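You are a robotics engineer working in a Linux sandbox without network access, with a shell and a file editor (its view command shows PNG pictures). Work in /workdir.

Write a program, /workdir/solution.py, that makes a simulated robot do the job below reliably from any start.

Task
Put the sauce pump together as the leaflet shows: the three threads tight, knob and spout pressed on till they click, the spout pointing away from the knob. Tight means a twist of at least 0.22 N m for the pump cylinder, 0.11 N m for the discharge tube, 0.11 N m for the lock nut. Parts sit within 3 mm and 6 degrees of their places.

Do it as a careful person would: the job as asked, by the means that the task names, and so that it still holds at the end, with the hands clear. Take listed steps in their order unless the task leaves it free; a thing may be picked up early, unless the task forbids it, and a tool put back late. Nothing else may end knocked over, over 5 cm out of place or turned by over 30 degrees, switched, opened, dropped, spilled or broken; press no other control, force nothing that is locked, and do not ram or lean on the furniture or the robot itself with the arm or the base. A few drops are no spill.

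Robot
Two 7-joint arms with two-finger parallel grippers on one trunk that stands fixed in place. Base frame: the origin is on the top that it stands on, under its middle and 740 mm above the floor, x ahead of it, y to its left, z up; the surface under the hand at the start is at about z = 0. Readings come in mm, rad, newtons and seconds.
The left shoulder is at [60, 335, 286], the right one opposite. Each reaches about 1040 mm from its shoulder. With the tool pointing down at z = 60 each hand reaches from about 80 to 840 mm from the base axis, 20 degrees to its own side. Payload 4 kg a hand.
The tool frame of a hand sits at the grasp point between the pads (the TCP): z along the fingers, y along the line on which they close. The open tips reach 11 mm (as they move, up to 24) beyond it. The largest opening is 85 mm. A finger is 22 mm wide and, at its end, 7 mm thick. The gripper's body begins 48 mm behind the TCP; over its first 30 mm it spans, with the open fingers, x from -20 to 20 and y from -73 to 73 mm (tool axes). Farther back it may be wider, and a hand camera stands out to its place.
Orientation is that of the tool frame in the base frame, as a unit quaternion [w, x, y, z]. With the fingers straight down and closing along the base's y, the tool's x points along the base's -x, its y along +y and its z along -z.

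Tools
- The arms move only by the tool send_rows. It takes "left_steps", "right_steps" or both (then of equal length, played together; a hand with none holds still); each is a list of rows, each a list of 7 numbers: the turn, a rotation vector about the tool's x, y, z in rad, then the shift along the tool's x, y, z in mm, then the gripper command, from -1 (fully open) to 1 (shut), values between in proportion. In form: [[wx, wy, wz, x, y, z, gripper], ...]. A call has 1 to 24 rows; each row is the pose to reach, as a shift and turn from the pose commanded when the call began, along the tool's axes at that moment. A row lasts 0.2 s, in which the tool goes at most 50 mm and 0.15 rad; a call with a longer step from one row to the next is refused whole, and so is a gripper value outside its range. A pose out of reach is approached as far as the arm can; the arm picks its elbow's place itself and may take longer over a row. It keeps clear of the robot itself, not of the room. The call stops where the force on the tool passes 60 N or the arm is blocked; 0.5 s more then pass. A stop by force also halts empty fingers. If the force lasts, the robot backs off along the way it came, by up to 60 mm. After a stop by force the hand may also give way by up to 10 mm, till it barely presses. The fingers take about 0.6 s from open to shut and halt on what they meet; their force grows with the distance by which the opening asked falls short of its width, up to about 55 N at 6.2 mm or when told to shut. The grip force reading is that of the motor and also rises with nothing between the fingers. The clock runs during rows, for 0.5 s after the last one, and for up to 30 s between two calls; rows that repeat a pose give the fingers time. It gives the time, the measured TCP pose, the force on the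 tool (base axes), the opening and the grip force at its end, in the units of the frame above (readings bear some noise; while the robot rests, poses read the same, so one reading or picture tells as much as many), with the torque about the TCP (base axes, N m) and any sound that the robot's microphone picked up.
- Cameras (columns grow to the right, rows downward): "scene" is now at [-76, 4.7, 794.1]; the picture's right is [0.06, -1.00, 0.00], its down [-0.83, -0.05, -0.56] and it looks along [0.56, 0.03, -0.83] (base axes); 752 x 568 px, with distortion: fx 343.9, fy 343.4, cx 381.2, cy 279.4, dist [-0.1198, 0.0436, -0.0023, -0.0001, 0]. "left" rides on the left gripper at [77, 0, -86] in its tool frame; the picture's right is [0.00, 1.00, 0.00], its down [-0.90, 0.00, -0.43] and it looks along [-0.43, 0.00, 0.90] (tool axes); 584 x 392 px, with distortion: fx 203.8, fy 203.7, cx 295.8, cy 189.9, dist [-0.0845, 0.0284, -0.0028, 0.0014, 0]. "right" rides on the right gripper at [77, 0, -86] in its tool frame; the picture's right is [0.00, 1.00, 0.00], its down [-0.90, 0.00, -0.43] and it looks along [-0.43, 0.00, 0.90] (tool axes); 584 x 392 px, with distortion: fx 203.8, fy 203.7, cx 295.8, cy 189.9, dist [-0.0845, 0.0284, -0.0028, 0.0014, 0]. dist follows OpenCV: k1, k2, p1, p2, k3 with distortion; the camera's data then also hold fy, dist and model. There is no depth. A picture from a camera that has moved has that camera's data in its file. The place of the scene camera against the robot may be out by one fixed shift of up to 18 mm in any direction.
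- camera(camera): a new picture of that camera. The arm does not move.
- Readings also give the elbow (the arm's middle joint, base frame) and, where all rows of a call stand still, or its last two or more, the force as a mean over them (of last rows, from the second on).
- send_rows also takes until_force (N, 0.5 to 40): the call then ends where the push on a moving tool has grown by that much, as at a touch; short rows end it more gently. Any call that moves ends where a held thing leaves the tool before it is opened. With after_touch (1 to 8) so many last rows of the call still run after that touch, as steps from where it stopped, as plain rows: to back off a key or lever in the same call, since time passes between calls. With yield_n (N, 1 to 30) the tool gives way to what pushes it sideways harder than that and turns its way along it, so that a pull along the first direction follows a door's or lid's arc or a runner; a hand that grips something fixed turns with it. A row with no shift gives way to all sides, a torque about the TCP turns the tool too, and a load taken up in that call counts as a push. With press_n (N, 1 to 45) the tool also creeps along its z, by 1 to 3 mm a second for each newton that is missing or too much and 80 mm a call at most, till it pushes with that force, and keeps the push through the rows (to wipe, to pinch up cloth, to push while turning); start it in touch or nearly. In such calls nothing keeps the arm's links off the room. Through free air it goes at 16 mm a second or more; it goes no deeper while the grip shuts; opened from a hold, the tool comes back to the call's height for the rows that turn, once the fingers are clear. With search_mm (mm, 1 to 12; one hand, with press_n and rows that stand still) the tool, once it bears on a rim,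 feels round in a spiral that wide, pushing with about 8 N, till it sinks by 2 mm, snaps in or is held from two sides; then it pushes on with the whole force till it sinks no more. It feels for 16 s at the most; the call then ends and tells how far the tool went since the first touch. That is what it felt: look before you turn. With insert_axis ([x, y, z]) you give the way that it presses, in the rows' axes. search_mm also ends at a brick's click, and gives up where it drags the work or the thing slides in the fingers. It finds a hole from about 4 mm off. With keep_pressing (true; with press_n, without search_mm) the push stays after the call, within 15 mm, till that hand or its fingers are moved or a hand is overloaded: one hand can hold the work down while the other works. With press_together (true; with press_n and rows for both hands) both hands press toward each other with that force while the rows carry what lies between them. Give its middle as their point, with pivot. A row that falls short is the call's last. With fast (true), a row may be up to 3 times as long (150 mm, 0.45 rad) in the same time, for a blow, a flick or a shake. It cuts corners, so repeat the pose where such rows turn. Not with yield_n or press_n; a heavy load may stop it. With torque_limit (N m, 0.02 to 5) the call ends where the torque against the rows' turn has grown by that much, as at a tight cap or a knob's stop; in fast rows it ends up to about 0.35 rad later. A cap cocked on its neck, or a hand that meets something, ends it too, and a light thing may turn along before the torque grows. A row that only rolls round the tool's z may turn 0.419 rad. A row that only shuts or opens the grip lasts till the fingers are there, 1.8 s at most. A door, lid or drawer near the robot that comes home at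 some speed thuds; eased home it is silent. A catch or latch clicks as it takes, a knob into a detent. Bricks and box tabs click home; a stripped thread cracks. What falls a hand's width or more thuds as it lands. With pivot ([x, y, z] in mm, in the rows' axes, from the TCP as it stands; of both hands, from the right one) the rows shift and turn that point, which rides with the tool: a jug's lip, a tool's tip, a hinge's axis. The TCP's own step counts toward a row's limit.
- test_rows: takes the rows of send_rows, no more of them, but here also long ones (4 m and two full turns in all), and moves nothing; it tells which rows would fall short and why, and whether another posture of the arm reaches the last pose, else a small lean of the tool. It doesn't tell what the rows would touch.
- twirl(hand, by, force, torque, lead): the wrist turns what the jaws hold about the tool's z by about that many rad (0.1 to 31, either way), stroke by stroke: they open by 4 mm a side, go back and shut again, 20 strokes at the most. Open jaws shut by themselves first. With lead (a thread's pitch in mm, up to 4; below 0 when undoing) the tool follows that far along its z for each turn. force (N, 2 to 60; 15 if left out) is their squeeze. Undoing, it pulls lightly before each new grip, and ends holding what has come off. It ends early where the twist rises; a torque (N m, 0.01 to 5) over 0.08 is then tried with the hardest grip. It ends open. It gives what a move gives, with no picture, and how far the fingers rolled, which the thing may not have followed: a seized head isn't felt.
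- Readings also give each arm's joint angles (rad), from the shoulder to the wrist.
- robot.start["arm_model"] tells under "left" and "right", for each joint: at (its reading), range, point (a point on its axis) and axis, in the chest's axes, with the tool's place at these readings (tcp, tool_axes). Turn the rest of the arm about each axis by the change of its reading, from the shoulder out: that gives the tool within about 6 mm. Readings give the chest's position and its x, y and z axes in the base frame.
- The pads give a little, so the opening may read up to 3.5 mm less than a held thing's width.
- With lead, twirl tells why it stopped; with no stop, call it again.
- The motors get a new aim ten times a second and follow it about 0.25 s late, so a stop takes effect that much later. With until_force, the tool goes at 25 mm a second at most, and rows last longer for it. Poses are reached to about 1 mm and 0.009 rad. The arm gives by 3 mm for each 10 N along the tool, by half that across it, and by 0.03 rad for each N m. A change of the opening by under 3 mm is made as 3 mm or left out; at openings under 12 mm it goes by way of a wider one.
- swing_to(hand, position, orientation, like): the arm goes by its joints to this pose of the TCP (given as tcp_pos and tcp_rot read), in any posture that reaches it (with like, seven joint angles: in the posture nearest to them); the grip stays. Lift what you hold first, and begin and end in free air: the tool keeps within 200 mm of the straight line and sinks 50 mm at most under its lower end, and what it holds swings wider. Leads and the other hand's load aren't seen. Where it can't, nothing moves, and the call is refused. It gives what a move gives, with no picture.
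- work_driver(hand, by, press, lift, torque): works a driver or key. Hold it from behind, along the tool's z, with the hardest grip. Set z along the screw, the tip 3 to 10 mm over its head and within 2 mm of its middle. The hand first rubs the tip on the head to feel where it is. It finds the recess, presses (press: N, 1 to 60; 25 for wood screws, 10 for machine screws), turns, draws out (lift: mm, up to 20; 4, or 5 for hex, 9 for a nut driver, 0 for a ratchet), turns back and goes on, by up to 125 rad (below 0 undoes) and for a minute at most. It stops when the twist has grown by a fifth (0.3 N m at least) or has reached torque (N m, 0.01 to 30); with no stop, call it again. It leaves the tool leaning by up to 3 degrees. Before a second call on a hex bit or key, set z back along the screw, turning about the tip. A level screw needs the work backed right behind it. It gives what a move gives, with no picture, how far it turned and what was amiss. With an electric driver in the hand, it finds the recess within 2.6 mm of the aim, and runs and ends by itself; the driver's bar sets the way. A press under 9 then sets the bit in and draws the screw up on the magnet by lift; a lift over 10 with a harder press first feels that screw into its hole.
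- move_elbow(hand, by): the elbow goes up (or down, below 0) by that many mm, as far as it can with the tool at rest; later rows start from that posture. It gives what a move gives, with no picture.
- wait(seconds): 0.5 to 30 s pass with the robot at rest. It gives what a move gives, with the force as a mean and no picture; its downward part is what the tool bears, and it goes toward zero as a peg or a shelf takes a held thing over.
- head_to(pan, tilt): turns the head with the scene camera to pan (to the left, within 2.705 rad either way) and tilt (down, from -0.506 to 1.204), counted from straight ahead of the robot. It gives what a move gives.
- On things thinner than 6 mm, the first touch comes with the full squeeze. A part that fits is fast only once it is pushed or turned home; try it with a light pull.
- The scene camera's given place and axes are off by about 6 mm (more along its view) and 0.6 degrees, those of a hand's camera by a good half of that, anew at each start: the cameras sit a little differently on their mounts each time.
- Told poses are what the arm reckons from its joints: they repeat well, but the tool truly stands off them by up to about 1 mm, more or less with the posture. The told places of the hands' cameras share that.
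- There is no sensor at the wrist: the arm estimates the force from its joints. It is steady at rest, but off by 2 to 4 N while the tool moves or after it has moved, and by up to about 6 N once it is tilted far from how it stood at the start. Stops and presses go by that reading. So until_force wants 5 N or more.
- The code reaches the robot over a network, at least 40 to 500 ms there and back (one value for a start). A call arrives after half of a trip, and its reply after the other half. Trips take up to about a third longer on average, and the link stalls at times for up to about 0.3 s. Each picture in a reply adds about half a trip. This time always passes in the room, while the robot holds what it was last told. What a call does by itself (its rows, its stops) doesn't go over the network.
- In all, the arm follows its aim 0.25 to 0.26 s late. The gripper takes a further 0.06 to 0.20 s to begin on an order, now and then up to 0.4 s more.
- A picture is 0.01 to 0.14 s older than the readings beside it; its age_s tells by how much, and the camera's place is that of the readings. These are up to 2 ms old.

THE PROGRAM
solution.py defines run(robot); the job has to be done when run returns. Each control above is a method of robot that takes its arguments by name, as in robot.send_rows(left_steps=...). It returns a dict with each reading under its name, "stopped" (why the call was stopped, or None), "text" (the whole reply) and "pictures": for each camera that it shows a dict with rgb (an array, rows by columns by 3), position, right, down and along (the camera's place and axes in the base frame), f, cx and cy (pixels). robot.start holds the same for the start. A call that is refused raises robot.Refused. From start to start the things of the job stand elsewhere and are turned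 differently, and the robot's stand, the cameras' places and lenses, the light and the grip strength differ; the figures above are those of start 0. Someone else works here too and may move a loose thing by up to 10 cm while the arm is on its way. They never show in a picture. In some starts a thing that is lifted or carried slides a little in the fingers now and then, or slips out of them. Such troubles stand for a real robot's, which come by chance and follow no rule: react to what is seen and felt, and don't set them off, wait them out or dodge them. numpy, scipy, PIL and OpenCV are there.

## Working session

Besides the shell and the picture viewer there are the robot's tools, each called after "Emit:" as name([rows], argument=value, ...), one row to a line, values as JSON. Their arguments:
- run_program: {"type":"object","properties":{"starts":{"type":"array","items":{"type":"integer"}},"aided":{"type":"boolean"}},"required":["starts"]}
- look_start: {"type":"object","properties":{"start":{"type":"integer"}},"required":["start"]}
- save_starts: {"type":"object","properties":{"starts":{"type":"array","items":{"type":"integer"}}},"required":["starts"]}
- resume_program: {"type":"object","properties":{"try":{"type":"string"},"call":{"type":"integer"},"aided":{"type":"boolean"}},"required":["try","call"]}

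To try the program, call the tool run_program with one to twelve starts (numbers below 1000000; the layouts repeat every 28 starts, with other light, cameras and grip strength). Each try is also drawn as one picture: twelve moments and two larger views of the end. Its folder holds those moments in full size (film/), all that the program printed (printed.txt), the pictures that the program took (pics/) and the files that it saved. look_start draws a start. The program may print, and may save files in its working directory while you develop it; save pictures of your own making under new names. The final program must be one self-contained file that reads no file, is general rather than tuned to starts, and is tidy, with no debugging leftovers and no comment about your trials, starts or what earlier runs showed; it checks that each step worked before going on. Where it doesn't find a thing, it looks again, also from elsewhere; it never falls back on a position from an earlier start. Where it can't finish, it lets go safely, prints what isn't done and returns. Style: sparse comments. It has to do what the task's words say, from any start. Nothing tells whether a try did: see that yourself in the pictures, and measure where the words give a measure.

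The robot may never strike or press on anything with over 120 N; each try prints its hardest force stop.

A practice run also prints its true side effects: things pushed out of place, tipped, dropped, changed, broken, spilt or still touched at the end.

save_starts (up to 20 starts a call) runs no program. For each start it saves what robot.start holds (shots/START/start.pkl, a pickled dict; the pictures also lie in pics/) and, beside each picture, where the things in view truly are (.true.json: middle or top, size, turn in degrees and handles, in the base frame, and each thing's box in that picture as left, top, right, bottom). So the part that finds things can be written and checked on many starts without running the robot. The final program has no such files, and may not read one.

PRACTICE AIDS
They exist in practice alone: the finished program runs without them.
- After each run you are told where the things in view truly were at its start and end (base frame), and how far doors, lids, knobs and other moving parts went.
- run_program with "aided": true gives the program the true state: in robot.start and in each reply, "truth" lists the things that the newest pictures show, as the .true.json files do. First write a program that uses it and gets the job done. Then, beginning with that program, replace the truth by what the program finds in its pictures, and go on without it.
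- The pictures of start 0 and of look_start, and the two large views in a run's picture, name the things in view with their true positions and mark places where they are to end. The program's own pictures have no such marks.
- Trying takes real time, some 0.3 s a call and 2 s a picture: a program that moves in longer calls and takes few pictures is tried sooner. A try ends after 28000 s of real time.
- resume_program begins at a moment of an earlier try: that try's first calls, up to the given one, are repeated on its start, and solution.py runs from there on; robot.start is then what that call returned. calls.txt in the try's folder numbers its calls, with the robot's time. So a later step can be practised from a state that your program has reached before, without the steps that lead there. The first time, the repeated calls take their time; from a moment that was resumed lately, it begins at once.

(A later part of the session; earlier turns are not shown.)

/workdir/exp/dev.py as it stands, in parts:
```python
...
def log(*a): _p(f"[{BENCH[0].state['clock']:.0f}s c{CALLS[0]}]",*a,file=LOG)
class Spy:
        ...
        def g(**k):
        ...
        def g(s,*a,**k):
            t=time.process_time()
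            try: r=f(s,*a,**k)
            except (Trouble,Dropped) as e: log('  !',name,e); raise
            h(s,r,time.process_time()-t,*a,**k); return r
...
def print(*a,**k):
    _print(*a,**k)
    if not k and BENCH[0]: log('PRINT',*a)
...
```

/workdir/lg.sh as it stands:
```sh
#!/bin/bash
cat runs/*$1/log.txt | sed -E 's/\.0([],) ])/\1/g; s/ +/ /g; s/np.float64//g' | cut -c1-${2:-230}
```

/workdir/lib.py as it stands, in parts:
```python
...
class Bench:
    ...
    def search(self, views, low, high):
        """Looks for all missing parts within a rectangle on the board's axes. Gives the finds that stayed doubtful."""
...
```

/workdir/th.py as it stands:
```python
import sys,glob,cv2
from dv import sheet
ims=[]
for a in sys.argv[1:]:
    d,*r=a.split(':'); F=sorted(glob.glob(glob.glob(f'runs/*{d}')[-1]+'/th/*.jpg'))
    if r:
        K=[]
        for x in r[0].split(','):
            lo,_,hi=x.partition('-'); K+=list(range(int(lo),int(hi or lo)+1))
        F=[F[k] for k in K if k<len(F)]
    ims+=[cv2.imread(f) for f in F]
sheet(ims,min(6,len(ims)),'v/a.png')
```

```bash
cd /workdir && python3 th.py 059_start133:31-52; ./lg.sh 059_start133 200 | sed -n '/checkpoint cylinder/,$p' | sed -E 's/ w[0-9.]+ g[0-9]+//g' | grep -E "pump|inspect|PRINT|probe plunger|probe bridge|tighten" | head -40 | cut -c1-150
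```

```text
[2182s c2356] pump 0.3s sup 0.55 moved 2.3 [ -1.2 -13.5] -16.1 [70, 71]
[2314s c2462] tighten True need 0.10 M7 (-17); M2 (-16.9); M0 (-16.9); M0 (-17.1); M6 (-16.9); M10 (-17.2); M22 (-17.1); M16 w23.7
[2325s c2469] pump 0.3s sup 0.51 moved 2.1 [ -3.2 -13. ] -16.7 [74, 75]
[2325s c2469] inspect discharge tube like 1.28 d [-0.5 -0.7 -1.1] rot [-0.2 0.2 -0. ] [76, 77] True
[2349s c2484] pump 0.3s sup 0.64 moved 0.7 [ -2.7 -13.6] -17.1 [80, 81]
[2359s c2492] probe plunger sunk 15.7/66 end [-23.8 -0.9 100.3] F [-1. -0. -1.] 
[2368s c2498] pump 0.4s sup 0.64 moved 0.6 [ -3.3 -13.4] -17.1 [84, 85]
[2368s c2498] inspect plunger like 1.18 d [ 0.1 -0.8 -0.1] rot [ 0.1 0.3 -0. ] [86, 87] True
[2415s c2518] pump 0.4s sup 0.53 moved 1.8 [ -1.6 -14. ] -19.7 [90, 91]
[2428s c2526] probe bridge plate sunk 50.0/48.5 end [ -0.7 -1.2 168.5] F [ 2. -2. -2.] 
[2434s c2532] probe bridge plate sunk -0.6/45 end [ 0. -1.1 161.5] F [ 1. -2. 0.] 
[2441s c2539] probe bridge plate sunk -0.2/45 end [ 1. -1.6 161.2] F [ 1. -2. -1.] 
[2448s c2546] probe bridge plate sunk -0.1/45 end [ -1.9 -1.4 161.1] F [ 2. -2. -1.] 
[2454s c2553] probe bridge plate sunk -0.1/45 end [ -0.4 -0.4 161.1] F [ 0. -2. -0.] 
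[2461s c2560] probe bridge plate sunk -0.3/45 end [ -0.6 -2.6 161.3] F [ 3. -1. -0.] 
[2468s c2567] probe bridge plate sunk 0.0/45 end [ 1.2 -2. 160.9] F [ 1. -3. -0.] 
[2475s c2574] probe bridge plate sunk 0.1/45 end [ -2.7 -1.3 160.8] F [2. 0. 1.] 
[2482s c2581] probe bridge plate sunk 0.0/45 end [ 0.5 -0.3 161. ] F [ 2. -1. -1.] 
[2489s c2588] probe bridge plate sunk 0.0/45 end [ -2.2 -1.9 161. ] F [ 1. -2. -1.] 
[2495s c2595] probe bridge plate sunk -0.1/45 end [ 1.1 -2.6 161.1] F [ 0. -2. 1.] 
[2500s c2600] probe bridge plate sunk -0.1/45 end [ -2.2 -0.1 161.1] F [ 0. -2. -1.] 
[2507s c2607] probe bridge plate sunk -0.3/45 end [ 3.1 -0.9 161.3] F [ 2. -4. 0.] 
[2514s c2614] probe bridge plate sunk -0.1/45 end [ -3.4 -1.8 161.1] F [ 2. -2. 2.] 
[2524s c2621] pump 2.2s sup 0.46 moved 1.4 [ -1.9 -12.6] -17.7 [94, 95]
[2524s c2621] inspect bridge plate like 0.19 d [ 0.2 5.4 -1. ] rot [-0.2 0.6 -8.5] [96, 97] False
[2546s c2630] PRINT bridge plate: the bridge plate is not on the pump
[2639s c2673] pump 1.8s sup 0.42 moved 0.8 [ -2.6 -12.9] -17.5 [103, 104]
[2653s c2681] probe bridge plate sunk 50.0/48.5 end [ 0.6 -0.9 168.5] F [ 0. 2. -2.] 
[2660s c2684] probe bridge plate sunk 35.0/45 end [ -0.2 -0.9 126.1] F [ 0. -0. 0.] 
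[2669s c2690] pump 2.0s sup 0.37 moved 2.9 [ -3.3 -15.7] -14.1 [107, 108]
[2669s c2690] inspect bridge plate like 0.86 d [ 0.5 -0.6 5.7] rot [1.2 2.8 0.5] [109, 110] True
[2669s c2690] PRINT bridge plate: the bridge plate would not go down to its seat
[2676s c2694] pump 1.8s sup 0.42 moved 2.2 [ -2.8 -13.6] -17.8 [111, 112]
[2676s c2694] inspect bridge plate like 0.86 d [ 0.6 -2.6 5.9] rot [0.8 2.9 4.1] [113, 114] True
[2693s c2701] probe bridge plate sunk 40.5/45 end [ 0. -0.3 120.5] F [ 1. 2. -1.] 
[2702s c2707] pump 2.2s sup 0.44 moved 0.1 [ -2.7 -13.7] -17.2 [115, 116]
[2702s c2707] inspect bridge plate like 0.87 d [-0. -1. 2.9] rot [0.4 3.1 2.7] [117, 118] True
[2702s c2707] PRINT bridge plate: the bridge plate would not go down to its seat
[2710s c2711] pump 1.7s sup 0.44 moved 0 [ -2.7 -13.7] -17.4 [119, 120]
[2710s c2711] inspect bridge plate like 0.85 d [ 0.6 -1.5 4.8] rot [0.8 2.5 2.7] [121, 122] True
```

View /workdir/v/a.png

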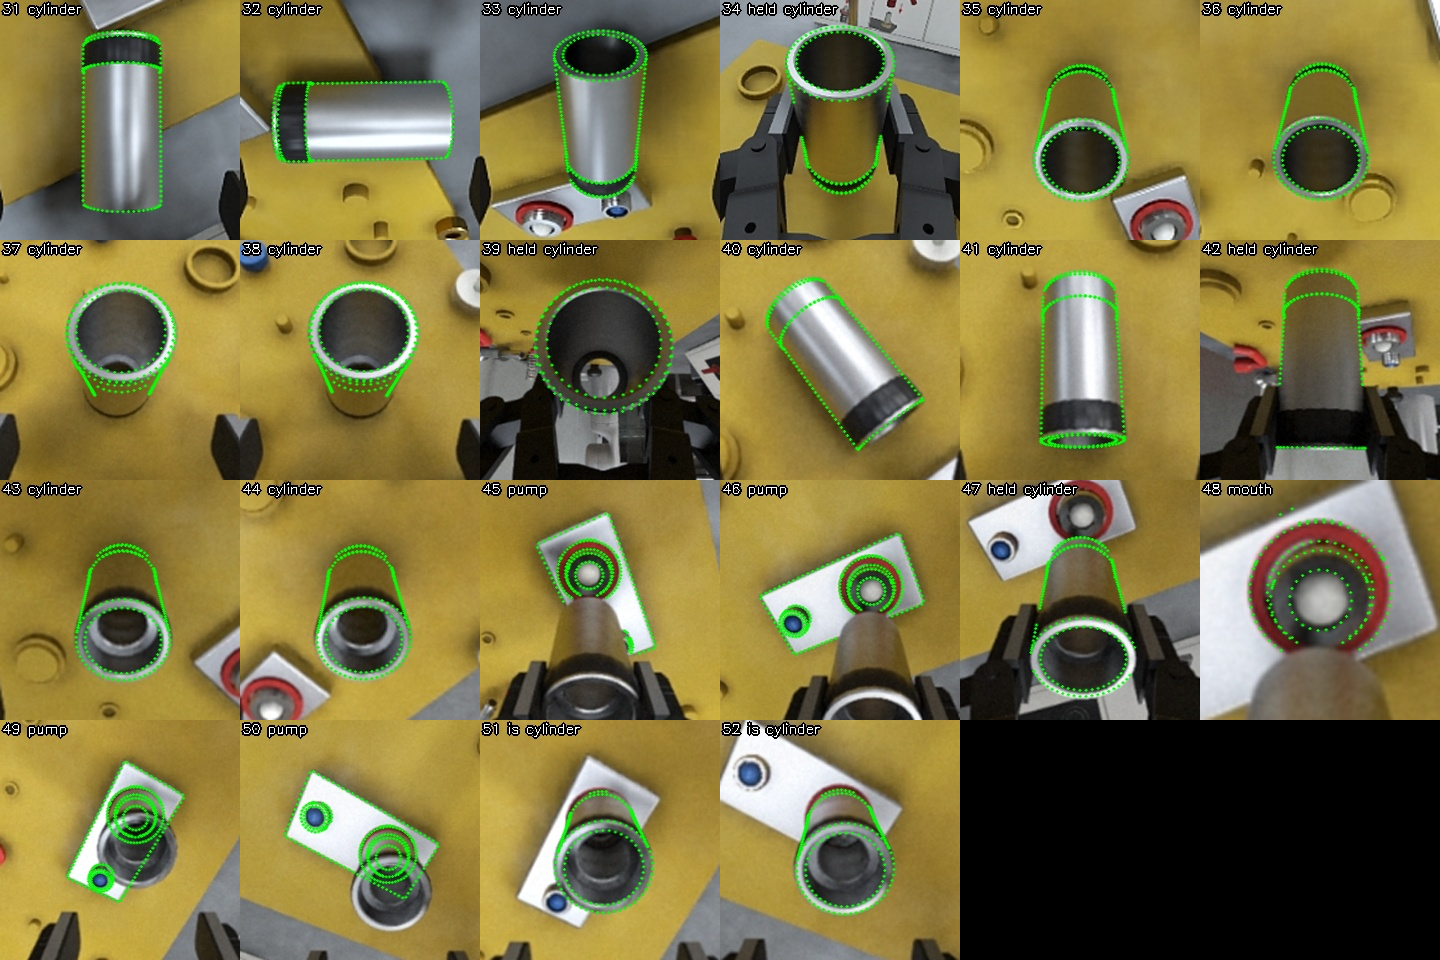

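```bash
cd /workdir
cat src/f_vision.py src/h_search.py
```

```text
COLOURS = ("red", "blue", "white", "black", "steel", "brass", "wire")
OPEN_FINGERS = lines(*[(np.multiply(a, (1, side, 1)), np.multiply(b, (1, side, 1))) for side in (1, -1) for a, b in (
    ((-10.1, 42.6, 7), (-10.1, 42.6, -17)), ((-8.5, 42.6, 9), (7.5, 42.6, 9)), ((9.2, 43.5, 9), (9.2, 50, 9)),
    ((9.2, 50.9, 7), (9.2, 50.9, -24)), ((9.2, 45.45, 7), (9.2, 45.45, -24)), ((9.2, 46.3, -26.1), (9.2, 50, -26.1)))])


def ramp(x, low, high):
    return np.clip((x - low) / (high - low), 0, 1)


class View:
    """A picture with its camera; a hand's picture also knows where that hand stood."""

    def __init__(self, picture, arm=None):
        self.rgb, self.arm = np.ascontiguousarray(picture["rgb"], np.uint8), arm
        self.told = told_place(picture)
        self.focal = np.array([picture["f"], picture.get("fy", picture["f"])])
        self.centre = np.array([picture["cx"], picture["cy"]])
        self.dist = np.array(picture.get("dist", np.zeros(5)), float)
        self.error = np.eye(4)
        self.blinds = []
        if arm:
            self.tool, self.hand = self.told @ inverse(arm.mount), hand_solids(arm.width)
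            self.blinds = [s.moved(self.tool) for s in self.hand + (arm.part.solids(arm.held) if arm.part else [])]

    @property
    def place(self):
        return self.error @ self.told @ (self.arm.correction if self.arm else np.eye(4))

    @property
    def eye(self):
        return self.place[:3, 3]

    def in_hand(self, blinded=True):
        """The same view in the frame of its tool."""
        view = copy.copy(self)
        view.told, view.error, view.blinds = self.arm.mount, np.eye(4), self.hand * blinded
        return view

    def project(self, points):
        T = self.place
        p = (points - T[:3, 3]) @ T[:3, :3]
        depth = np.maximum(p[..., 2], 1e-3)
        x, y = np.clip(p[..., 0] / depth, -4, 4), np.clip(p[..., 1] / depth, -4, 4)
        k1, k2, p1, p2, k3 = self.dist
        r = x * x + y * y
        s = 1 + r * (k1 + r * (k2 + r * k3))
        return np.stack([x * s + 2 * p1 * x * y + p2 * (r + 2 * x * x),
                         y * s + p1 * (r + 2 * y * y) + 2 * p2 * x * y], -1) * self.focal + self.centre

    def sees(self, points, solids=(), border=4):
        uv, eye = self.project(points), self.eye
        seen = (uv > border).all(axis=1) & (uv < np.array(self.rgb.shape[1::-1]) - 1 - border).all(axis=1)
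        if seen.any():
            middle = points[seen].mean(axis=0)
            spread = np.linalg.norm(points[seen] - middle, axis=1).max() + 2
            for grow, group in ((0.8, self.blinds), (-0.3, solids)):
                for solid in group:
                    share = np.clip((solid.T[:3, 3] - middle) @ (eye - middle) / norm(eye - middle) ** 2, 0, 1)
                    if norm(middle + share * (eye - middle) - solid.T[:3, 3]) < spread + norm(solid.half):
                        seen &= ~solid.hides(points, eye, grow)
        return seen

    @cached_property
    def tones(self):
        """Logarithmic colours, with the colour differences stressed."""
        rgb = cv2.GaussianBlur(self.rgb.astype(np.float32), (0, 0), 0.5)
        level = np.percentile(self.rgb[::4, ::4, 1], 70)
        mix = np.array([[0.33, 0.34, 0.33], [0.7, -0.7, 0], [0.3, 0.3, -0.6]], np.float32)
        return np.log(rgb + np.float32(0.5 * level + 5)) @ mix.T

    @cached_property
    def grain(self):
        """How finely patterned the picture is round each pixel."""
        grey = self.tones[..., 0]
        fine = np.abs(grey - cv2.medianBlur(grey, 5))
        return (cv2.GaussianBlur(np.minimum(fine, 0.08), (0, 0), 2.0) * 10)[..., None]

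    @cached_property
    def colours(self):
        """How well each pixel suits each of the COLOURS, 0 to 255."""
        r, g, b = np.moveaxis(self.rgb.astype(np.float32) + 6, 2, 0)
        small = cv2.resize(self.rgb, None, fx=0.25, fy=0.25, interpolation=cv2.INTER_AREA)
        around = cv2.resize(cv2.medianBlur(small, 25), r.shape[::-1]).astype(np.float32) + 6
        level = np.maximum(around.max(axis=2), 0.8 * np.percentile(small.max(axis=2), 70))
        top = np.maximum(np.maximum(r, g), b)
        pale = ramp(np.minimum(np.minimum(r, g), b) / top, 0.45, 0.65)
        return np.dstack([np.uint8(255 * suits) for suits in (
            ramp(r / g, 1.7, 2.2) * ramp(b / g, 0.5, 0.75),
            ramp(b / r, 1.35, 1.8),
            pale * ramp(np.maximum(b / around[..., 2], g / around[..., 1] - 0.03), 1.02, 1.25) * ramp(top / level, 0.7, 0.95),
            ramp(top / level, 0.85, 0.55) * ramp(b / top, 0.35, 0.6) * ramp(r / top, 0.45, 0.6),
            pale,
            np.maximum(ramp(b / r, 0.72, 0.55) * ramp(g / r, 0.45, 0.6), 0.8 * ramp(top, 225, 250)),
            ramp(self.grain[..., 0], 0.1, 0.3) * ramp(cv2.blur(b, (5, 5)) / cv2.blur(top, (5, 5)), 0.3, 0.5))])


def sample(image, uv):
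    flat = uv.reshape(-1, uv.shape[-2], 2).astype(np.float32)
    values = cv2.remap(image, flat, None, cv2.INTER_LINEAR, borderMode=cv2.BORDER_REPLICATE)
    return values.reshape(uv.shape[:-1] + image.shape[2:])


class Evidence:
    """The picture edges near a shape's outline in one view."""

    def __init__(self, shape, T, view, reach, solids=(), layer="tones"):
        points, tangents, weights = shape.edges(apply(inverse(T), view.eye))
        points, tangents = apply(T, points), tangents @ T[:3, :3].T
        seen = view.sees(points, solids) if len(points) else np.zeros(0, bool)
        self.points, tangents, self.weights = points[seen], tangents[seen], weights[seen]
        self.share = seen.mean() if len(points) else 0.0
        if not seen.any():
            return
        uv = self.uv = view.project(self.points)
        slopes = (view.project(self.points[:, None] + 0.1 * np.eye(3)) - uv[:, None]) / 0.1
        along = unit((tangents[:, :, None] * slopes).sum(1))
        across = along[:, ::-1] * (1, -1)
        self.pull = (slopes * across[:, None]).sum(2)
        reach = min(24.0, 2.0 + reach * np.median(np.linalg.norm(self.pull, axis=1)))
        ticks = np.arange(-int(reach * 2) - 2, int(reach * 2) + 3) / 2
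        grid = uv[:, None, None] + np.array([-1.2, 0, 1.2])[:, None, None] * along[:, None, None]
        tones = sample(getattr(view, layer), grid + ticks[:, None] * across[:, None, None]).mean(axis=1)
        steep = np.linalg.norm(tones[:, 2:] - tones[:, :-2], axis=2)
        left, mid, right = steep[:, :-2], steep[:, 1:-1], steep[:, 2:]
        peaks = np.where((mid > left) & (mid >= right), mid, 0)
        offsets = ticks[2:-2] + 0.25 * (left - right) / np.minimum(left - 2 * mid + right, -1e-6)
        best = np.argsort(-peaks, axis=1)[:, :6]
        peaks, self.offsets = np.take_along_axis(peaks, best, 1), np.take_along_axis(offsets, best, 1)
        self.strengths = peaks**2 / (peaks**2 + 0.035**2) * (0.7 + 0.3 * peaks / (peaks + 0.15))

    def rates(self, pivot):
        """Pixels that each point moves per mm and per rad of a motion about the pivot."""
        return np.hstack([self.pull, np.cross(self.points - pivot, self.pull)])


def motion(step, pivot):
    R = rot(step[3:])
    return pose(pivot + step[:3] - R @ pivot, R)


def agreement(found, moves, width):
    offsets, strengths, _ = found
    return strengths * np.exp(-0.5 * ((offsets - moves[..., None]) / width) ** 2)


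def pooled(evidence):
    return [np.concatenate([getattr(e, key) for e in evidence]) for key in ("offsets", "strengths", "weights")]


def snap(found, J, x, pulled, widths):
    """Robust least squares: the x, in units of its prior spread, that lays the outline on the edges."""
    offsets, _, weights = found
    for width in widths:
        match = agreement(found, J @ x, width)
        total = match.sum(axis=1)
        target = (match * offsets).sum(axis=1) / (total + 1e-9)
        w = 0.3 * weights * match.max(axis=1) / (total + 0.25) / max(width, 0.6) ** 2
        information = J.T @ (J * w[:, None]) + np.eye(len(x))
        x = np.linalg.solve(information, J.T @ (w * target) - pulled)
    return x


def scan(found, J, pulled, tries):
    """A random search for the best x, narrowing round the best ones so far."""
    offsets, strengths, weights = found
    keep = np.random.default_rng(0).permutation(len(J))[:260]
    ticks = np.arange(-26, 26.1, 0.5, dtype=np.float32)
    table = agreement((offsets[keep, None], strengths[keep, None], None), ticks, 1.0).max(axis=2)
    table = (table * weights[keep, None] / weights[keep].sum()).astype(np.float32)
    rng, best = np.random.default_rng(1), np.zeros((1, J.shape[1]))
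    for spread in (0.8, 0.35, 0.15):
        x = np.vstack([best, best[rng.integers(len(best), size=tries)] + spread * rng.normal(size=(tries, J.shape[1]))])
        index = np.clip((x @ J[keep].T) * 2 + 52.5, 0, 104).astype(int)
        value = table[np.arange(len(keep)), index].sum(axis=1) - 0.006 * ((x + pulled) ** 2).sum(axis=1)
        best = x[np.argsort(-value)[:8]]
    return best[0]


def freedom(shift, turn=0.0, axes=None):
    """Columns of the motions that a fit may make, each as large as its expected error."""
    axes = np.eye(3) if axes is None else axes
    columns = np.zeros((6, 6))
    columns[:3, :3], columns[3:, 3:] = axes * shift, axes * turn
    return columns[:, np.abs(columns).sum(axis=0) > 0]


def fit(shape, T, views, free, solids=(), pivot=None, layer="tones", tries=500):
    """Moves a shape from T till its outline lies on the edges in the views. Gives the pose and its support, 0 to 1."""
    points = np.vstack([shape.creases[:, :3], shape.limbs[:, :3]])
    pivot = apply(T, (points.min(axis=0) + points.max(axis=0)) / 2 if pivot is None else pivot)
    size = np.linalg.norm(apply(T, points) - pivot, axis=1).max()
    reach = 1.6 * np.abs(free[:3]).max() + size * np.abs(free[3:]).max()
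    total, placed, support = np.zeros(free.shape[1]), T, 0.0
    for stage, widths in enumerate(((1.2, 0.9, 0.7), (1.0, 0.8, 0.6, 0.6), (0.6, 0.5, 0.5))):
        evidence = [Evidence(shape, placed, v, (reach, min(reach, 2.0), 0.5)[stage], solids, layer) for v in views]
        evidence = [e for e in evidence if len(e.points) > 7]
        if not evidence:
            return T, 0.0
        found = pooled(evidence)
        J = np.vstack([e.rates(pivot + (free @ total)[:3]) for e in evidence]) @ free
        x = scan(found, J, total, tries) if stage == 0 and tries else np.zeros(len(total))
        x = snap(found, J, x, total, widths)
        total += x
        placed = motion(free @ total, pivot) @ T
        support = agreement(found, J @ x, 0.7).max(axis=1) @ found[2] / (found[2].sum() + 5)
    return placed, float(support)


def adjust(shape, T, views, doubt, solids=()):
    """Finds the board's pose and the errors of the cameras' mounts, from views with open hands.

    doubt: how far the views may disagree.
    """
    arms = list({v.arm.name: v.arm for v in views}.values())
    fingers = [v.in_hand(False) for arm in arms for v in [v for v in views if v.arm is arm][-2:]]
    board, mount, wobble = freedom((12, 12, 0.4), (0, 0, 0.02)), freedom(3.0, 0.007), freedom(0.35, 0.0012)
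    starts = [a.correction for a in arms]
    total = np.zeros(4 + 6 * len(arms) + 6 * len(views))
    origin, placed = T[:3, 3], T
    for stage, (reach, widths) in enumerate(((0.3, (12, 6, 3, 2, 1.5)), (1.5, (1, 0.8, 0.6)), (0.5, (0.6, 0.5, 0.5)))):
        evidence, rows = [], []
        for k, view in enumerate(views + fingers):
            on_board = k < len(views)
            seen, at, hiding = (shape, placed, solids) if on_board else (OPEN_FINGERS, np.eye(4), ())
            free = freedom((doubt, doubt, doubt / 3), doubt / 1000) if on_board else freedom(doubt / 2)
            alone = at if stage else fit(seen, at, [view], free, hiding)[0]
            e = Evidence(seen, alone, view, reach, hiding)
            if len(e.points) > 7:
                e.offsets += (e.pull * (e.points - apply(at @ inverse(alone), e.points))).sum(axis=1, keepdims=True)
                J, a, b = np.zeros((len(e.points), len(total))), 4 + 6 * arms.index(view.arm), 4 + 6 * (len(arms) + k)
                own = -e.rates(view.eye)
                J[:, a:a + 6] = own @ np.kron(np.eye(2), view.place[:3, :3]) @ mount
                if on_board:
                    J[:, :4], J[:, b:b + 6] = e.rates(origin) @ board, own @ wobble
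                evidence.append(e)
                rows.append(J)
        found, J = pooled(evidence), np.vstack(rows)
        x = snap(found, J, np.zeros(len(total)), total, widths)
        total += x
        placed = motion(board @ total[:4], origin) @ T
        steps = total[4:].reshape(-1, 6)
        for arm, start, step in zip(arms, starts, steps):
            arm.correction = start @ motion(mount @ step, np.zeros(3))
        for view, step in zip(views, steps[len(arms):]):
            view.error = motion(wobble @ step, view.told[:3, 3])
    return placed, float(agreement(found, J @ x, 0.7).max(axis=1) @ found[2] / found[2].sum())
def open_pixels(view, solids):
    """1 where the picture shows the table or what lies on it, 0 where one of the solids is in the way."""
    rows, columns = view.rgb.shape[:2]
    uv = np.stack(np.meshgrid(np.arange(1, columns, 3.0), np.arange(1, rows, 3.0)), 2)
    rays = cv2.undistortPoints(((uv - view.centre) / view.focal).reshape(-1, 1, 2), np.eye(3), view.dist)[:, 0]
    rays, eye = np.column_stack([rays, np.ones(len(rays))]) @ view.place[:3, :3].T, view.eye
    ground = eye + rays * (eye[2] / np.maximum(-rays[:, 2:], 0.2))
    free = rays[:, 2] < -0.2
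    for solid in solids:
        free[free] = ~solid.hides(ground[free], eye, 2.5)
    return cv2.resize(free.reshape(uv.shape[:2]).astype(np.float32), (columns, rows))


def resting(part, axes, place):
    """The part's pose with its middle over the place and its lowest point at the place's height."""
    lowest = (part.skin @ axes.T)[:, 2].min() if not isinstance(part, Ball) else (axes @ part.middle)[2] - part.size
    return pose(place - (axes @ part.middle) * (1, 1, 0) - lowest * UP, axes)


class Search:
    """Edges and colours of several views, gathered on level planes, in which outlines are tried everywhere."""

    CELL, STEP, LEVELS, BINS, RIM = 2.0, 6.0, 11, 8, 46

    def __init__(self, views, board, known, low, high):
        self.board = board
        self.grid = np.stack(np.meshgrid(*[np.arange(a, b, self.CELL) for a, b in zip(low, high)], [0.0]), -1)[:, :, 0]
        rows, columns = self.grid.shape[:2]
        rims = [bar((*(BOARD_MIDDLE + BOARD_HALF * a), 8), (*(BOARD_MIDDLE + BOARD_HALF * b), 8), 0.5, 4).moved(board)
                for a, b in (((1, 1), (1, -1)), ((1, -1), (-1, -1)), ((-1, -1), (-1, 1)), ((-1, 1), (1, 1)))]
        layers = [(v, open_pixels(v, v.blinds + known), open_pixels(v, rims)) for v in views]
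        self.edges = np.zeros((self.LEVELS, self.BINS, rows + 2 * self.RIM, columns + 2 * self.RIM), np.int8)
        self.colours = np.zeros((self.LEVELS, len(COLOURS)) + self.edges.shape[2:], np.int8)
        inner = np.s_[self.RIM:-self.RIM, self.RIM:-self.RIM]
        for level in range(self.LEVELS):
            points = apply(board, self.grid + UP * level * self.STEP).astype(np.float32)
            total = sum(self.contribution(points, *layer) for layer in layers)
            mean = total[..., 1:3] / (total[..., :1] + 0.02)
            for k in range(self.BINS):
                angle = 2 * np.pi * k / self.BINS
                along = cv2.GaussianBlur(mean[..., 0] * np.cos(angle) + mean[..., 1] * np.sin(angle), (0, 0), 0.6)
                self.edges[level, k][inner] = 100 * np.clip(along, -0.15, 0.6)
            self.colours[level][(slice(None), *inner)] = np.moveaxis(total[..., 4:] / (total[..., 3:4] + 0.02), 2, 0) / 2.55

    def contribution(self, points, view, free, off_rims):
        coarse = points[::4, ::4]
        way = view.eye - coarse
        far = np.linalg.norm(way, axis=2)
        wide = np.stack(np.meshgrid(np.arange(points.shape[1]) / 4, np.arange(points.shape[0]) / 4), 2).astype(np.float32)
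        spread = cv2.remap(np.dstack([view.project(coarse), (way[..., 2] / far) ** 4 * (250 / far) ** 2]).astype(np.float32),
                           wide, None, cv2.INTER_LINEAR, borderMode=cv2.BORDER_REPLICATE)
        uv = np.ascontiguousarray(spread[..., :2])
        weight = cv2.erode(cv2.remap(free, uv, None, cv2.INTER_LINEAR), np.ones((3, 3))) * spread[..., 2]
        tones = sample(view.tones, uv)
        gx, gy = (cv2.Sobel(tones, cv2.CV_32F, *d, scale=0.125) for d in ((1, 0), (0, 1)))
        scale = 1 / ((gx * gx + gy * gy).sum(2) + 0.035**2)
        ones, trust = np.ones_like(weight), sample(off_rims, uv)
        found = [trust, (gy * gy - gx * gx).sum(2) * scale * trust, -2 * (gx * gy).sum(2) * scale * trust]
        return np.dstack(found + [ones, cv2.remap(view.colours, uv, None, cv2.INTER_NEAREST)]) * weight[..., None]

    def mean(self, maps, points, kinds):
        rows, columns = self.grid.shape[:2]
        total = np.zeros((rows, columns), np.int16)
        cells = np.round(points / (self.CELL, self.CELL, self.STEP)).astype(int) + (self.RIM, self.RIM, 0)
        for (x, y, level), kind in zip(cells, kinds):
            total += maps[min(level, self.LEVELS - 1), kind, y:y + rows, x:x + columns]
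        return total * np.float32(0.01 / len(points))

    def proposals(self, part, count):
        """The likeliest few poses of the part for each way that it can rest."""
        outside = (np.abs(self.grid[..., :2] - BOARD_MIDDLE) - BOARD_HALF).max(axis=2)
        surfaces = [(BOARD_TOP, outside < 0.5 * part.size), (0.0, outside > -0.5 * part.size)]
        inner, found = part.core, []
        for rest in part.rests():
            base = resting(part, rest, np.zeros(3))
            shape = part.shape.moved(base)
            points, tangents, _ = shape.edges(UP * 3000)
            if (points[:, 2] < 54).sum() < 12:
                points, tangents = shape.creases[:, :3], shape.creases[:, 3:6]
            keep = thinned(np.flatnonzero(points[:, 2] < 54), 70)
            points, slopes = points[keep], np.arctan2(tangents[keep, 1], tangents[keep, 0])
            inside = apply(base, inner)
            inside = inside[inside[:, 2] < 54]
            turns = 1 if part.round and abs(rest[2, 2]) > 0.99 else int(1.3 * part.size) + 4
            best, poses, which = np.zeros(outside.shape, np.float32), [], np.zeros(outside.shape, np.int16)
            for yaw in np.linspace(0, 2 * np.pi, turns, endpoint=False):
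                bins = np.round((slopes + yaw) * self.BINS / np.pi).astype(int) % self.BINS
                for height, allowed in surfaces:
                    T = pose(UP * height, rot(UP * yaw))
                    tint = self.mean(self.colours, apply(T, inside), [COLOURS.index(part.colour)] * len(inside))
                    outline = self.mean(self.edges, apply(T, points), bins)
                    score = (0.3 * tint**2 if part.colour == "wire" else (outline + 0.03) * (0.1 + tint)) * allowed
                    which[score > best] = len(poses)
                    best = np.maximum(best, score)
                    poses.append(T @ base)
            peaks = np.argwhere((best == cv2.dilate(best, np.ones((7, 7)))) & (best > 0.02))
            peaks = sorted(map(tuple, peaks), key=lambda at: -best[at])[:count]
            found += [(best[at], self.board @ pose(self.grid[at]) @ poses[which[at]]) for at in peaks]
        top = max((score for score, _ in found), default=0)
        return [T for score, T in found if score > 0.3 * top]


def tint(part, T, views, solids):
    """How far the pictures show the part's colour where it would be."""
    points, seen = apply(T, part.core), []
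    for view in views:
        uv = view.project(points[view.sees(points, solids)]).round().astype(int)
        seen += list(view.colours[uv[:, 1], uv[:, 0], COLOURS.index(part.colour)])
    return float(np.sum(seen)) / 255 / (len(seen) + 1)


def hover(part, T, board):
    """How far the part's lowest point is over the board or the table."""
    points = apply(inverse(board) @ T, part.skin if not isinstance(part, Ball) else [part.middle])
    ground = BOARD_TOP * (np.abs(points[:, :2] - BOARD_MIDDLE) < BOARD_HALF - 2).all(axis=1)
    return (points[:, 2] - ground).min() - part.size * isinstance(part, Ball)


def settle_on(part, T, views, solids, spread, board):
    """Fits a resting part near T to the views. Gives its pose and its likeness, about 1 for the real thing."""
    points, chosen = apply(T, part.core), []
    for view in sorted(views, key=lambda v: norm(v.eye - points.mean(axis=0))):
        if len(chosen) < 4 and view.sees(points, solids, 10).mean() > 0.35:
            chosen.append(view)
    if isinstance(part, Ball):
        turns = np.zeros((6, 0))
    elif part.round:
        flat = abs(T[2, 2]) > 0.99 and part.height > 0.8 * part.size
        turn = spread * (0.012 if flat else min(0.06, 2.0 / part.size))
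        turns = freedom(0, (turn, turn, 0), T[:3, :3])
    else:
        turns = freedom(0, spread * 0.035)
    T, support = fit(part.shape, T, chosen, np.hstack([freedom((spread, spread, min(spread, 3.0))), turns]), solids, layer=part.layer)
    space = hover(part, T, board)
    if chosen and 0.8 < abs(space) and space < 4:
        sight = unit(sum(unit(view.eye - apply(T, part.middle)) for view in chosen))
        down = fit(part.shape, shifted(T, -space * sight / max(sight[2], 0.5)), chosen,
                   np.hstack([freedom((1.5, 1.5, 0.2)), 0.3 * turns]), solids, layer=part.layer, tries=200)
        T, support = down if space < -1.5 or down[1] > 0.88 * support else (T, support)
    mirrors = part.colour == "steel" and part.round and abs(T[2, 2]) > 0.98
    return T, support * (0.25 + 0.75 * max(tint(part, T, chosen, solids), 0.65 * mirrors)) / part.usual


def try_rests(part, found, views, solids, board):
    """Tries the fit again with a round part resting in each of its ways."""
    T = found[0]
    turns = np.arctan2(T[1, 2], T[0, 2]) + SPINS[::4]
    place = np.r_[apply(T, part.middle)[:2], apply(T, part.skin)[:, 2].min() - hover(part, T, board)]
    for rest in part.rests() if part.round and not isinstance(part, Ball) else ():
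        for turn in turns if abs(rest[2, 2]) < 0.99 else turns[:1]:
            rival = settle_on(part, resting(part, rot(UP * turn) @ rest, place), views, solids, 3.0, board)
            found = rival if rival[1] > found[1] + 0.06 else found
    return found


def polish(part, found, views, solids, tries, board):
    """Tries the fit again from turned poses, for a part that leans on something."""
    rng = np.random.default_rng(2)
    for _ in range(0 if isinstance(part, Ball) else tries):
        T = found[0]
        start = motion(np.r_[0, 0, 0, rng.normal(size=3) * min(0.4, 9 / part.size)], apply(T, part.middle)) @ T
        found = max(found, settle_on(part, start, views, solids, 3.5, board), key=lambda f: f[1])
    return found


def find_board(view):
    """The board's rough pose, from its colour; it may be the wrong way round."""
    grid = np.stack(np.meshgrid(np.arange(0, 1100, 3.0), np.arange(-600, 600, 3.0), [BOARD_TOP]), -1)[:, :, 0]
    hue, depth, light = np.moveaxis(cv2.cvtColor(sample(view.rgb, view.project(grid)), cv2.COLOR_RGB2HSV), 2, 0)
    mask = cv2.morphologyEx(np.uint8((hue > 15) & (hue < 38) & (depth > 120) & (light > 40)), cv2.MORPH_OPEN, np.ones((3, 3)))
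    count, labels, stats, _ = cv2.connectedComponentsWithStats(mask)
    if count < 2:
        return None
    centre, size, angle = cv2.minAreaRect(grid[labels == 1 + np.argmax(stats[1:, 4])][:, :2].astype(np.float32))
    if np.abs(np.sort(size)[::-1] - 2 * BOARD_HALF).max() > 45:
        return None
    return pose((*centre, 0), rot(UP * np.radians((angle + 90 * (size[0] < size[1])) % 180))) @ pose((*-BOARD_MIDDLE, 0))


def find_leaflet(view, board, views):
    """The leaflet's pose behind the board, roughly from the scene's view and then from the others."""
    poses = np.array([board @ pose((u, v, 0), rot(UP * yaw)) for u in range(-200, 201, 12) for v in range(220, 340, 8)
                      for yaw in np.arange(-0.4, 0.41, 0.04)], np.float32)
    points, tangents, _ = LEAFLET.edges(apply(inverse(board @ pose((0, 270, 0))), view.eye))
    keep = thinned(np.arange(len(points)), 70)
    tones, scores = cv2.GaussianBlur(view.tones[..., 0], (0, 0), 1.5), []
    for batch in np.array_split(poses, 20):
        uv, ahead = (view.project(p @ batch[:, :3, :3].transpose(0, 2, 1) + batch[:, None, :3, 3])
                     for p in (points[keep], points[keep] + tangents[keep]))
        across = 2.5 * unit(ahead - uv)[..., ::-1] * (1, -1)
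        scores.append(np.minimum(np.abs(sample(tones, uv + across) - sample(tones, uv - across)), 0.15).mean(axis=1))
    rough = poses[np.argsort(-np.concatenate(scores))[:24:4]].astype(float)
    return max((fit(LEAFLET, T, views, freedom((18, 14, 0), (0, 0, 0.03))) for T in rough), key=lambda f: f[1])
```

```bash
cd /workdir && python3 - <<'E'
import re,glob,numpy as np
for f in sorted(glob.glob('runs/05[89]_*/log.txt')):
    if '133' in f: continue
    out=[];cur=[]
    for l in open(f):
        if 'tighten' in l and 'need' in l:
            M=[int(x) for x in re.findall(r'M(-?\d+)',l)]; g=re.findall(r' g(\d+)',l)[-1]; Y=[float(x) for x in re.findall(r'\((-?[\d.]+)\)',l)]
            cur.append(f"{l.split()[3][0]}n{len(M)} need{l.split()[5]} last{M[-5:]} dy{Y[-1]-Y[0]:.1f} g{g}".replace(', ',','))
        if 'checkpoint' in l and cur: out.append(('%d:'%len(cur))+cur[-1]); cur=[]
    print(f[9:17],' | '.join(out))
S={}
for f in sorted(glob.glob('runs/05[89]_*/log.txt')):
    if '133' in f or '123' in f: continue
    cur=[]
    for l in open(f):
        m=re.search(r'pump [\d.]+s sup ([\d.]+) moved ([\d.]+)',l)
        if m: cur.append((float(m[1]),float(m[2])))
        m=re.search(r'checkpoint (.*)',l)
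        if m: S.setdefault(m[1],[]).extend(cur); cur=[]
for k,v in S.items():
    if v: v=np.array(v); print(k,np.percentile(v[:,0],[0,10,50]).round(2),'moved max',v[:,1].max())
G={}
for f in sorted(glob.glob('runs/05[289]_*/log.txt')):
    for l in open(f):
        m=re.search(r'taken (.*) width .* grip ([\d.]+)',l)
        if m: G.setdefault(m[1],[]).append(float(m[2]))
print({k:sorted(v)[:3] for k,v in G.items()})
G={}
for f in sorted(glob.glob('runs/05[89]_*/log.txt')):
    for l in open(f):
        m=re.search(r'examine (.*) [\d.]+s True .* like ([\d.]+)',l)
        if m: G.setdefault(m[1],[]).append(float(m[2]))
print({k:sorted(v)[:3] for k,v in G.items()})
G={}
for f in sorted(glob.glob('runs/05[89]_*/log.txt')):
    if '133' in f or '123' in f: continue
    for l in open(f):
        m=re.search(r'inspect (.*) like ([\d.]+)',l)
        if m: G.setdefault(m[1],[]).append(float(m[2]))
print({k:sorted(v)[:3] for k,v in G.items()})
E
```

```text
start120 1:Tn15 need0.30 last[34,53,76,81,84] dy-1.0 g49 | 1:Tn23 need0.20 last[27,40,41,50,51] dy-1.1 g49 | 1:Tn25 need0.12 last[-4,12,24,35,39] dy-0.6 g49
start136 1:Tn22 need0.22 last[22,42,58,71,63] dy-0.8 g42 | 1:Tn30 need0.09 last[15,27,25,38,36] dy-2.5 g42 | 1:Tn10 need0.30 last[24,32,35,55,48] dy0.4 g42
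start123 1:Tn26 need0.25 last[30,39,61,71,73] dy-1.1 g48 | 1:Tn23 need0.14 last[15,22,26,34,34] dy-1.4 g48 | 1:Tn16 need0.05 last[3,9,19,30,29] dy5.6 g48
start124 1:Tn26 need0.30 last[14,45,73,81,91] dy-1.4 g55 | 1:Tn31 need0.19 last[11,27,43,62,67] dy-1.5 g57 | 1:Tn17 need0.15 last[6,18,10,31,49] dy-0.2 g58
start125 
start126 2:Tn34 need0.42 last[45,73,83,100,94] dy-0.4 g39 | 1:Tn26 need0.27 last[54,42,42,35,37] dy-1.1 g39 | 1:Tn16 need0.29 last[27,41,34,45,60] dy-0.1 g39
start127 1:Tn17 need0.22 last[17,43,51,83,84] dy-0.2 g48 | 1:Tn31 need0.19 last[16,30,39,45,45] dy-1.8 g49 | 1:Tn18 need0.19 last[18,27,35,42,63] dy0.5 g48
start128 1:Tn16 need0.30 last[26,55,60,57,57] dy-0.1 g49 | 1:Tn21 need0.18 last[14,24,37,42,45] dy-0.2 g49 | 1:Tn15 need0.22 last[25,27,36,37,46] dy-0.7 g49
start129 1:Tn14 need0.30 last[21,45,74,64,85] dy-2.2 g44 | 1:Tn21 need0.18 last[52,52,41,38,32] dy-0.9 g45 | 1:Tn15 need0.12 last[11,14,18,36,33] dy0.2 g45
start130 1:Tn21 need0.43 last[48,49,92,98,112] dy-1.8 g54 | 1:Tn16 need0.26 last[7,21,31,39,69] dy-0.5 g54 | 1:Tn18 need0.13 last[20,26,34,27,32] dy-0.6 g54
start131 1:Tn18 need0.24 last[22,42,51,68,74] dy-2.1 g51 | 1:Tn23 need0.14 last[18,30,41,55,47] dy-0.8 g54 | 1:Tn16 need0.01 last[5,15,-16,20,22] dy0.2 g54
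start132 1:Tn19 need0.34 last[21,46,64,70,57] dy0.0 g32 | 1:Tn28 need0.19 last[38,30,38,47,57] dy-0.3 g32 | 1:Tn13 need0.20 last[6,20,37,41,42] dy-0.1 g32
start134 
white ball [0.41 0.43 0.48] moved max 1.8
blue ball [0.43 0.43 0.49] moved max 2.9
seal [0.4  0.44 0.51] moved max 1.3
cylinder [0.36 0.38 0.44] moved max 6.6
discharge tube [0.49 0.5  0.55] moved max 3.5
plunger [0.56 0.59 0.64] moved max 2.1
bridge plate [0.47 0.49 0.52] moved max 4.4
lock nut [0.37 0.44 0.49] moved max 2.6
guide bush [0.48 0.48 0.53] moved max 1.2
first collar [0.46 0.47 0.56] moved max 2.4
second collar [0.47 0.48 0.54] moved max 1.1
spring [0.5  0.53 0.6 ] moved max 2.7
washer [0.47 0.48 0.53] moved max 0.6
knob [0.37 0.41 0.51] moved max 2.7
spout [0.31 0.35 0.39] moved max 2.7
{'white ball': [0.1, 4.1, 15.4], 'blue ball': [15.6, 15.7, 16.1], 'seal': [0.0, 0.0, 0.1], 'cylinder': [21.4, 21.5, 21.5], 'discharge tube': [24.6, 26.3, 27.3], 'plunger': [31.6, 31.8, 32.1], 'bridge plate': [21.3, 22.0, 22.9], 'lock nut': [23.7, 28.1, 28.5], 'guide bush': [0.0, 16.6, 16.7], 'first collar': [16.8, 17.4, 17.6], 'second collar': [17.0, 17.1, 17.1], 'spring': [15.6, 15.9, 16.3], 'washer': [16.2, 16.7, 17.4], 'knob': [21.1, 21.4, 22.0], 'spout': [21.8, 22.1, 23.0]}
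{'white ball': [0.92, 0.94, 0.95], 'blue ball': [0.69, 0.75, 0.8], 'seal': [0.75, 0.83, 0.9], 'cylinder': [0.56, 0.64, 0.65], 'discharge tube': [0.68, 0.75, 0.8], 'plunger': [0.65, 1.0, 1.34], 'bridge plate': [0.88, 0.9, 0.94], 'lock nut': [0.84, 0.84, 0.85], 'guide bush': [0.44, 0.6, 0.81], 'first collar': [0.99, 1.03, 1.09], 'second collar': [0.96, 1.06, 1.1], 'spring': [0.63, 0.68, 0.76], 'washer': [0.86, 0.97, 1.0], 'knob': [0.67, 0.82, 0.83], 'spout': [0.8, 0.86, 0.88]}
{'white ball': [0.8, 0.83, 0.88], 'blue ball': [0.22, 0.73, 0.73], 'seal': [0.37, 1.03, 1.07], 'cylinder': [0.89, 0.91, 0.97], 'discharge tube': [1.04, 1.19, 1.29], 'plunger': [1.25, 1.28, 1.32], 'bridge plate': [0.96, 0.97, 0.99], 'lock nut': [0.76, 0.79, 0.86], 'guide bush': [0.91, 0.96, 1.01], 'first collar': [0.86, 0.89, 0.9], 'second collar': [0.77, 0.8, 0.8], 'spring': [0.69, 0.72, 0.76], 'washer': [0.86, 0.9, 0.96], 'knob': [0.89, 0.91, 0.95], 'spout': [0.87, 0.92, 0.94]}
```

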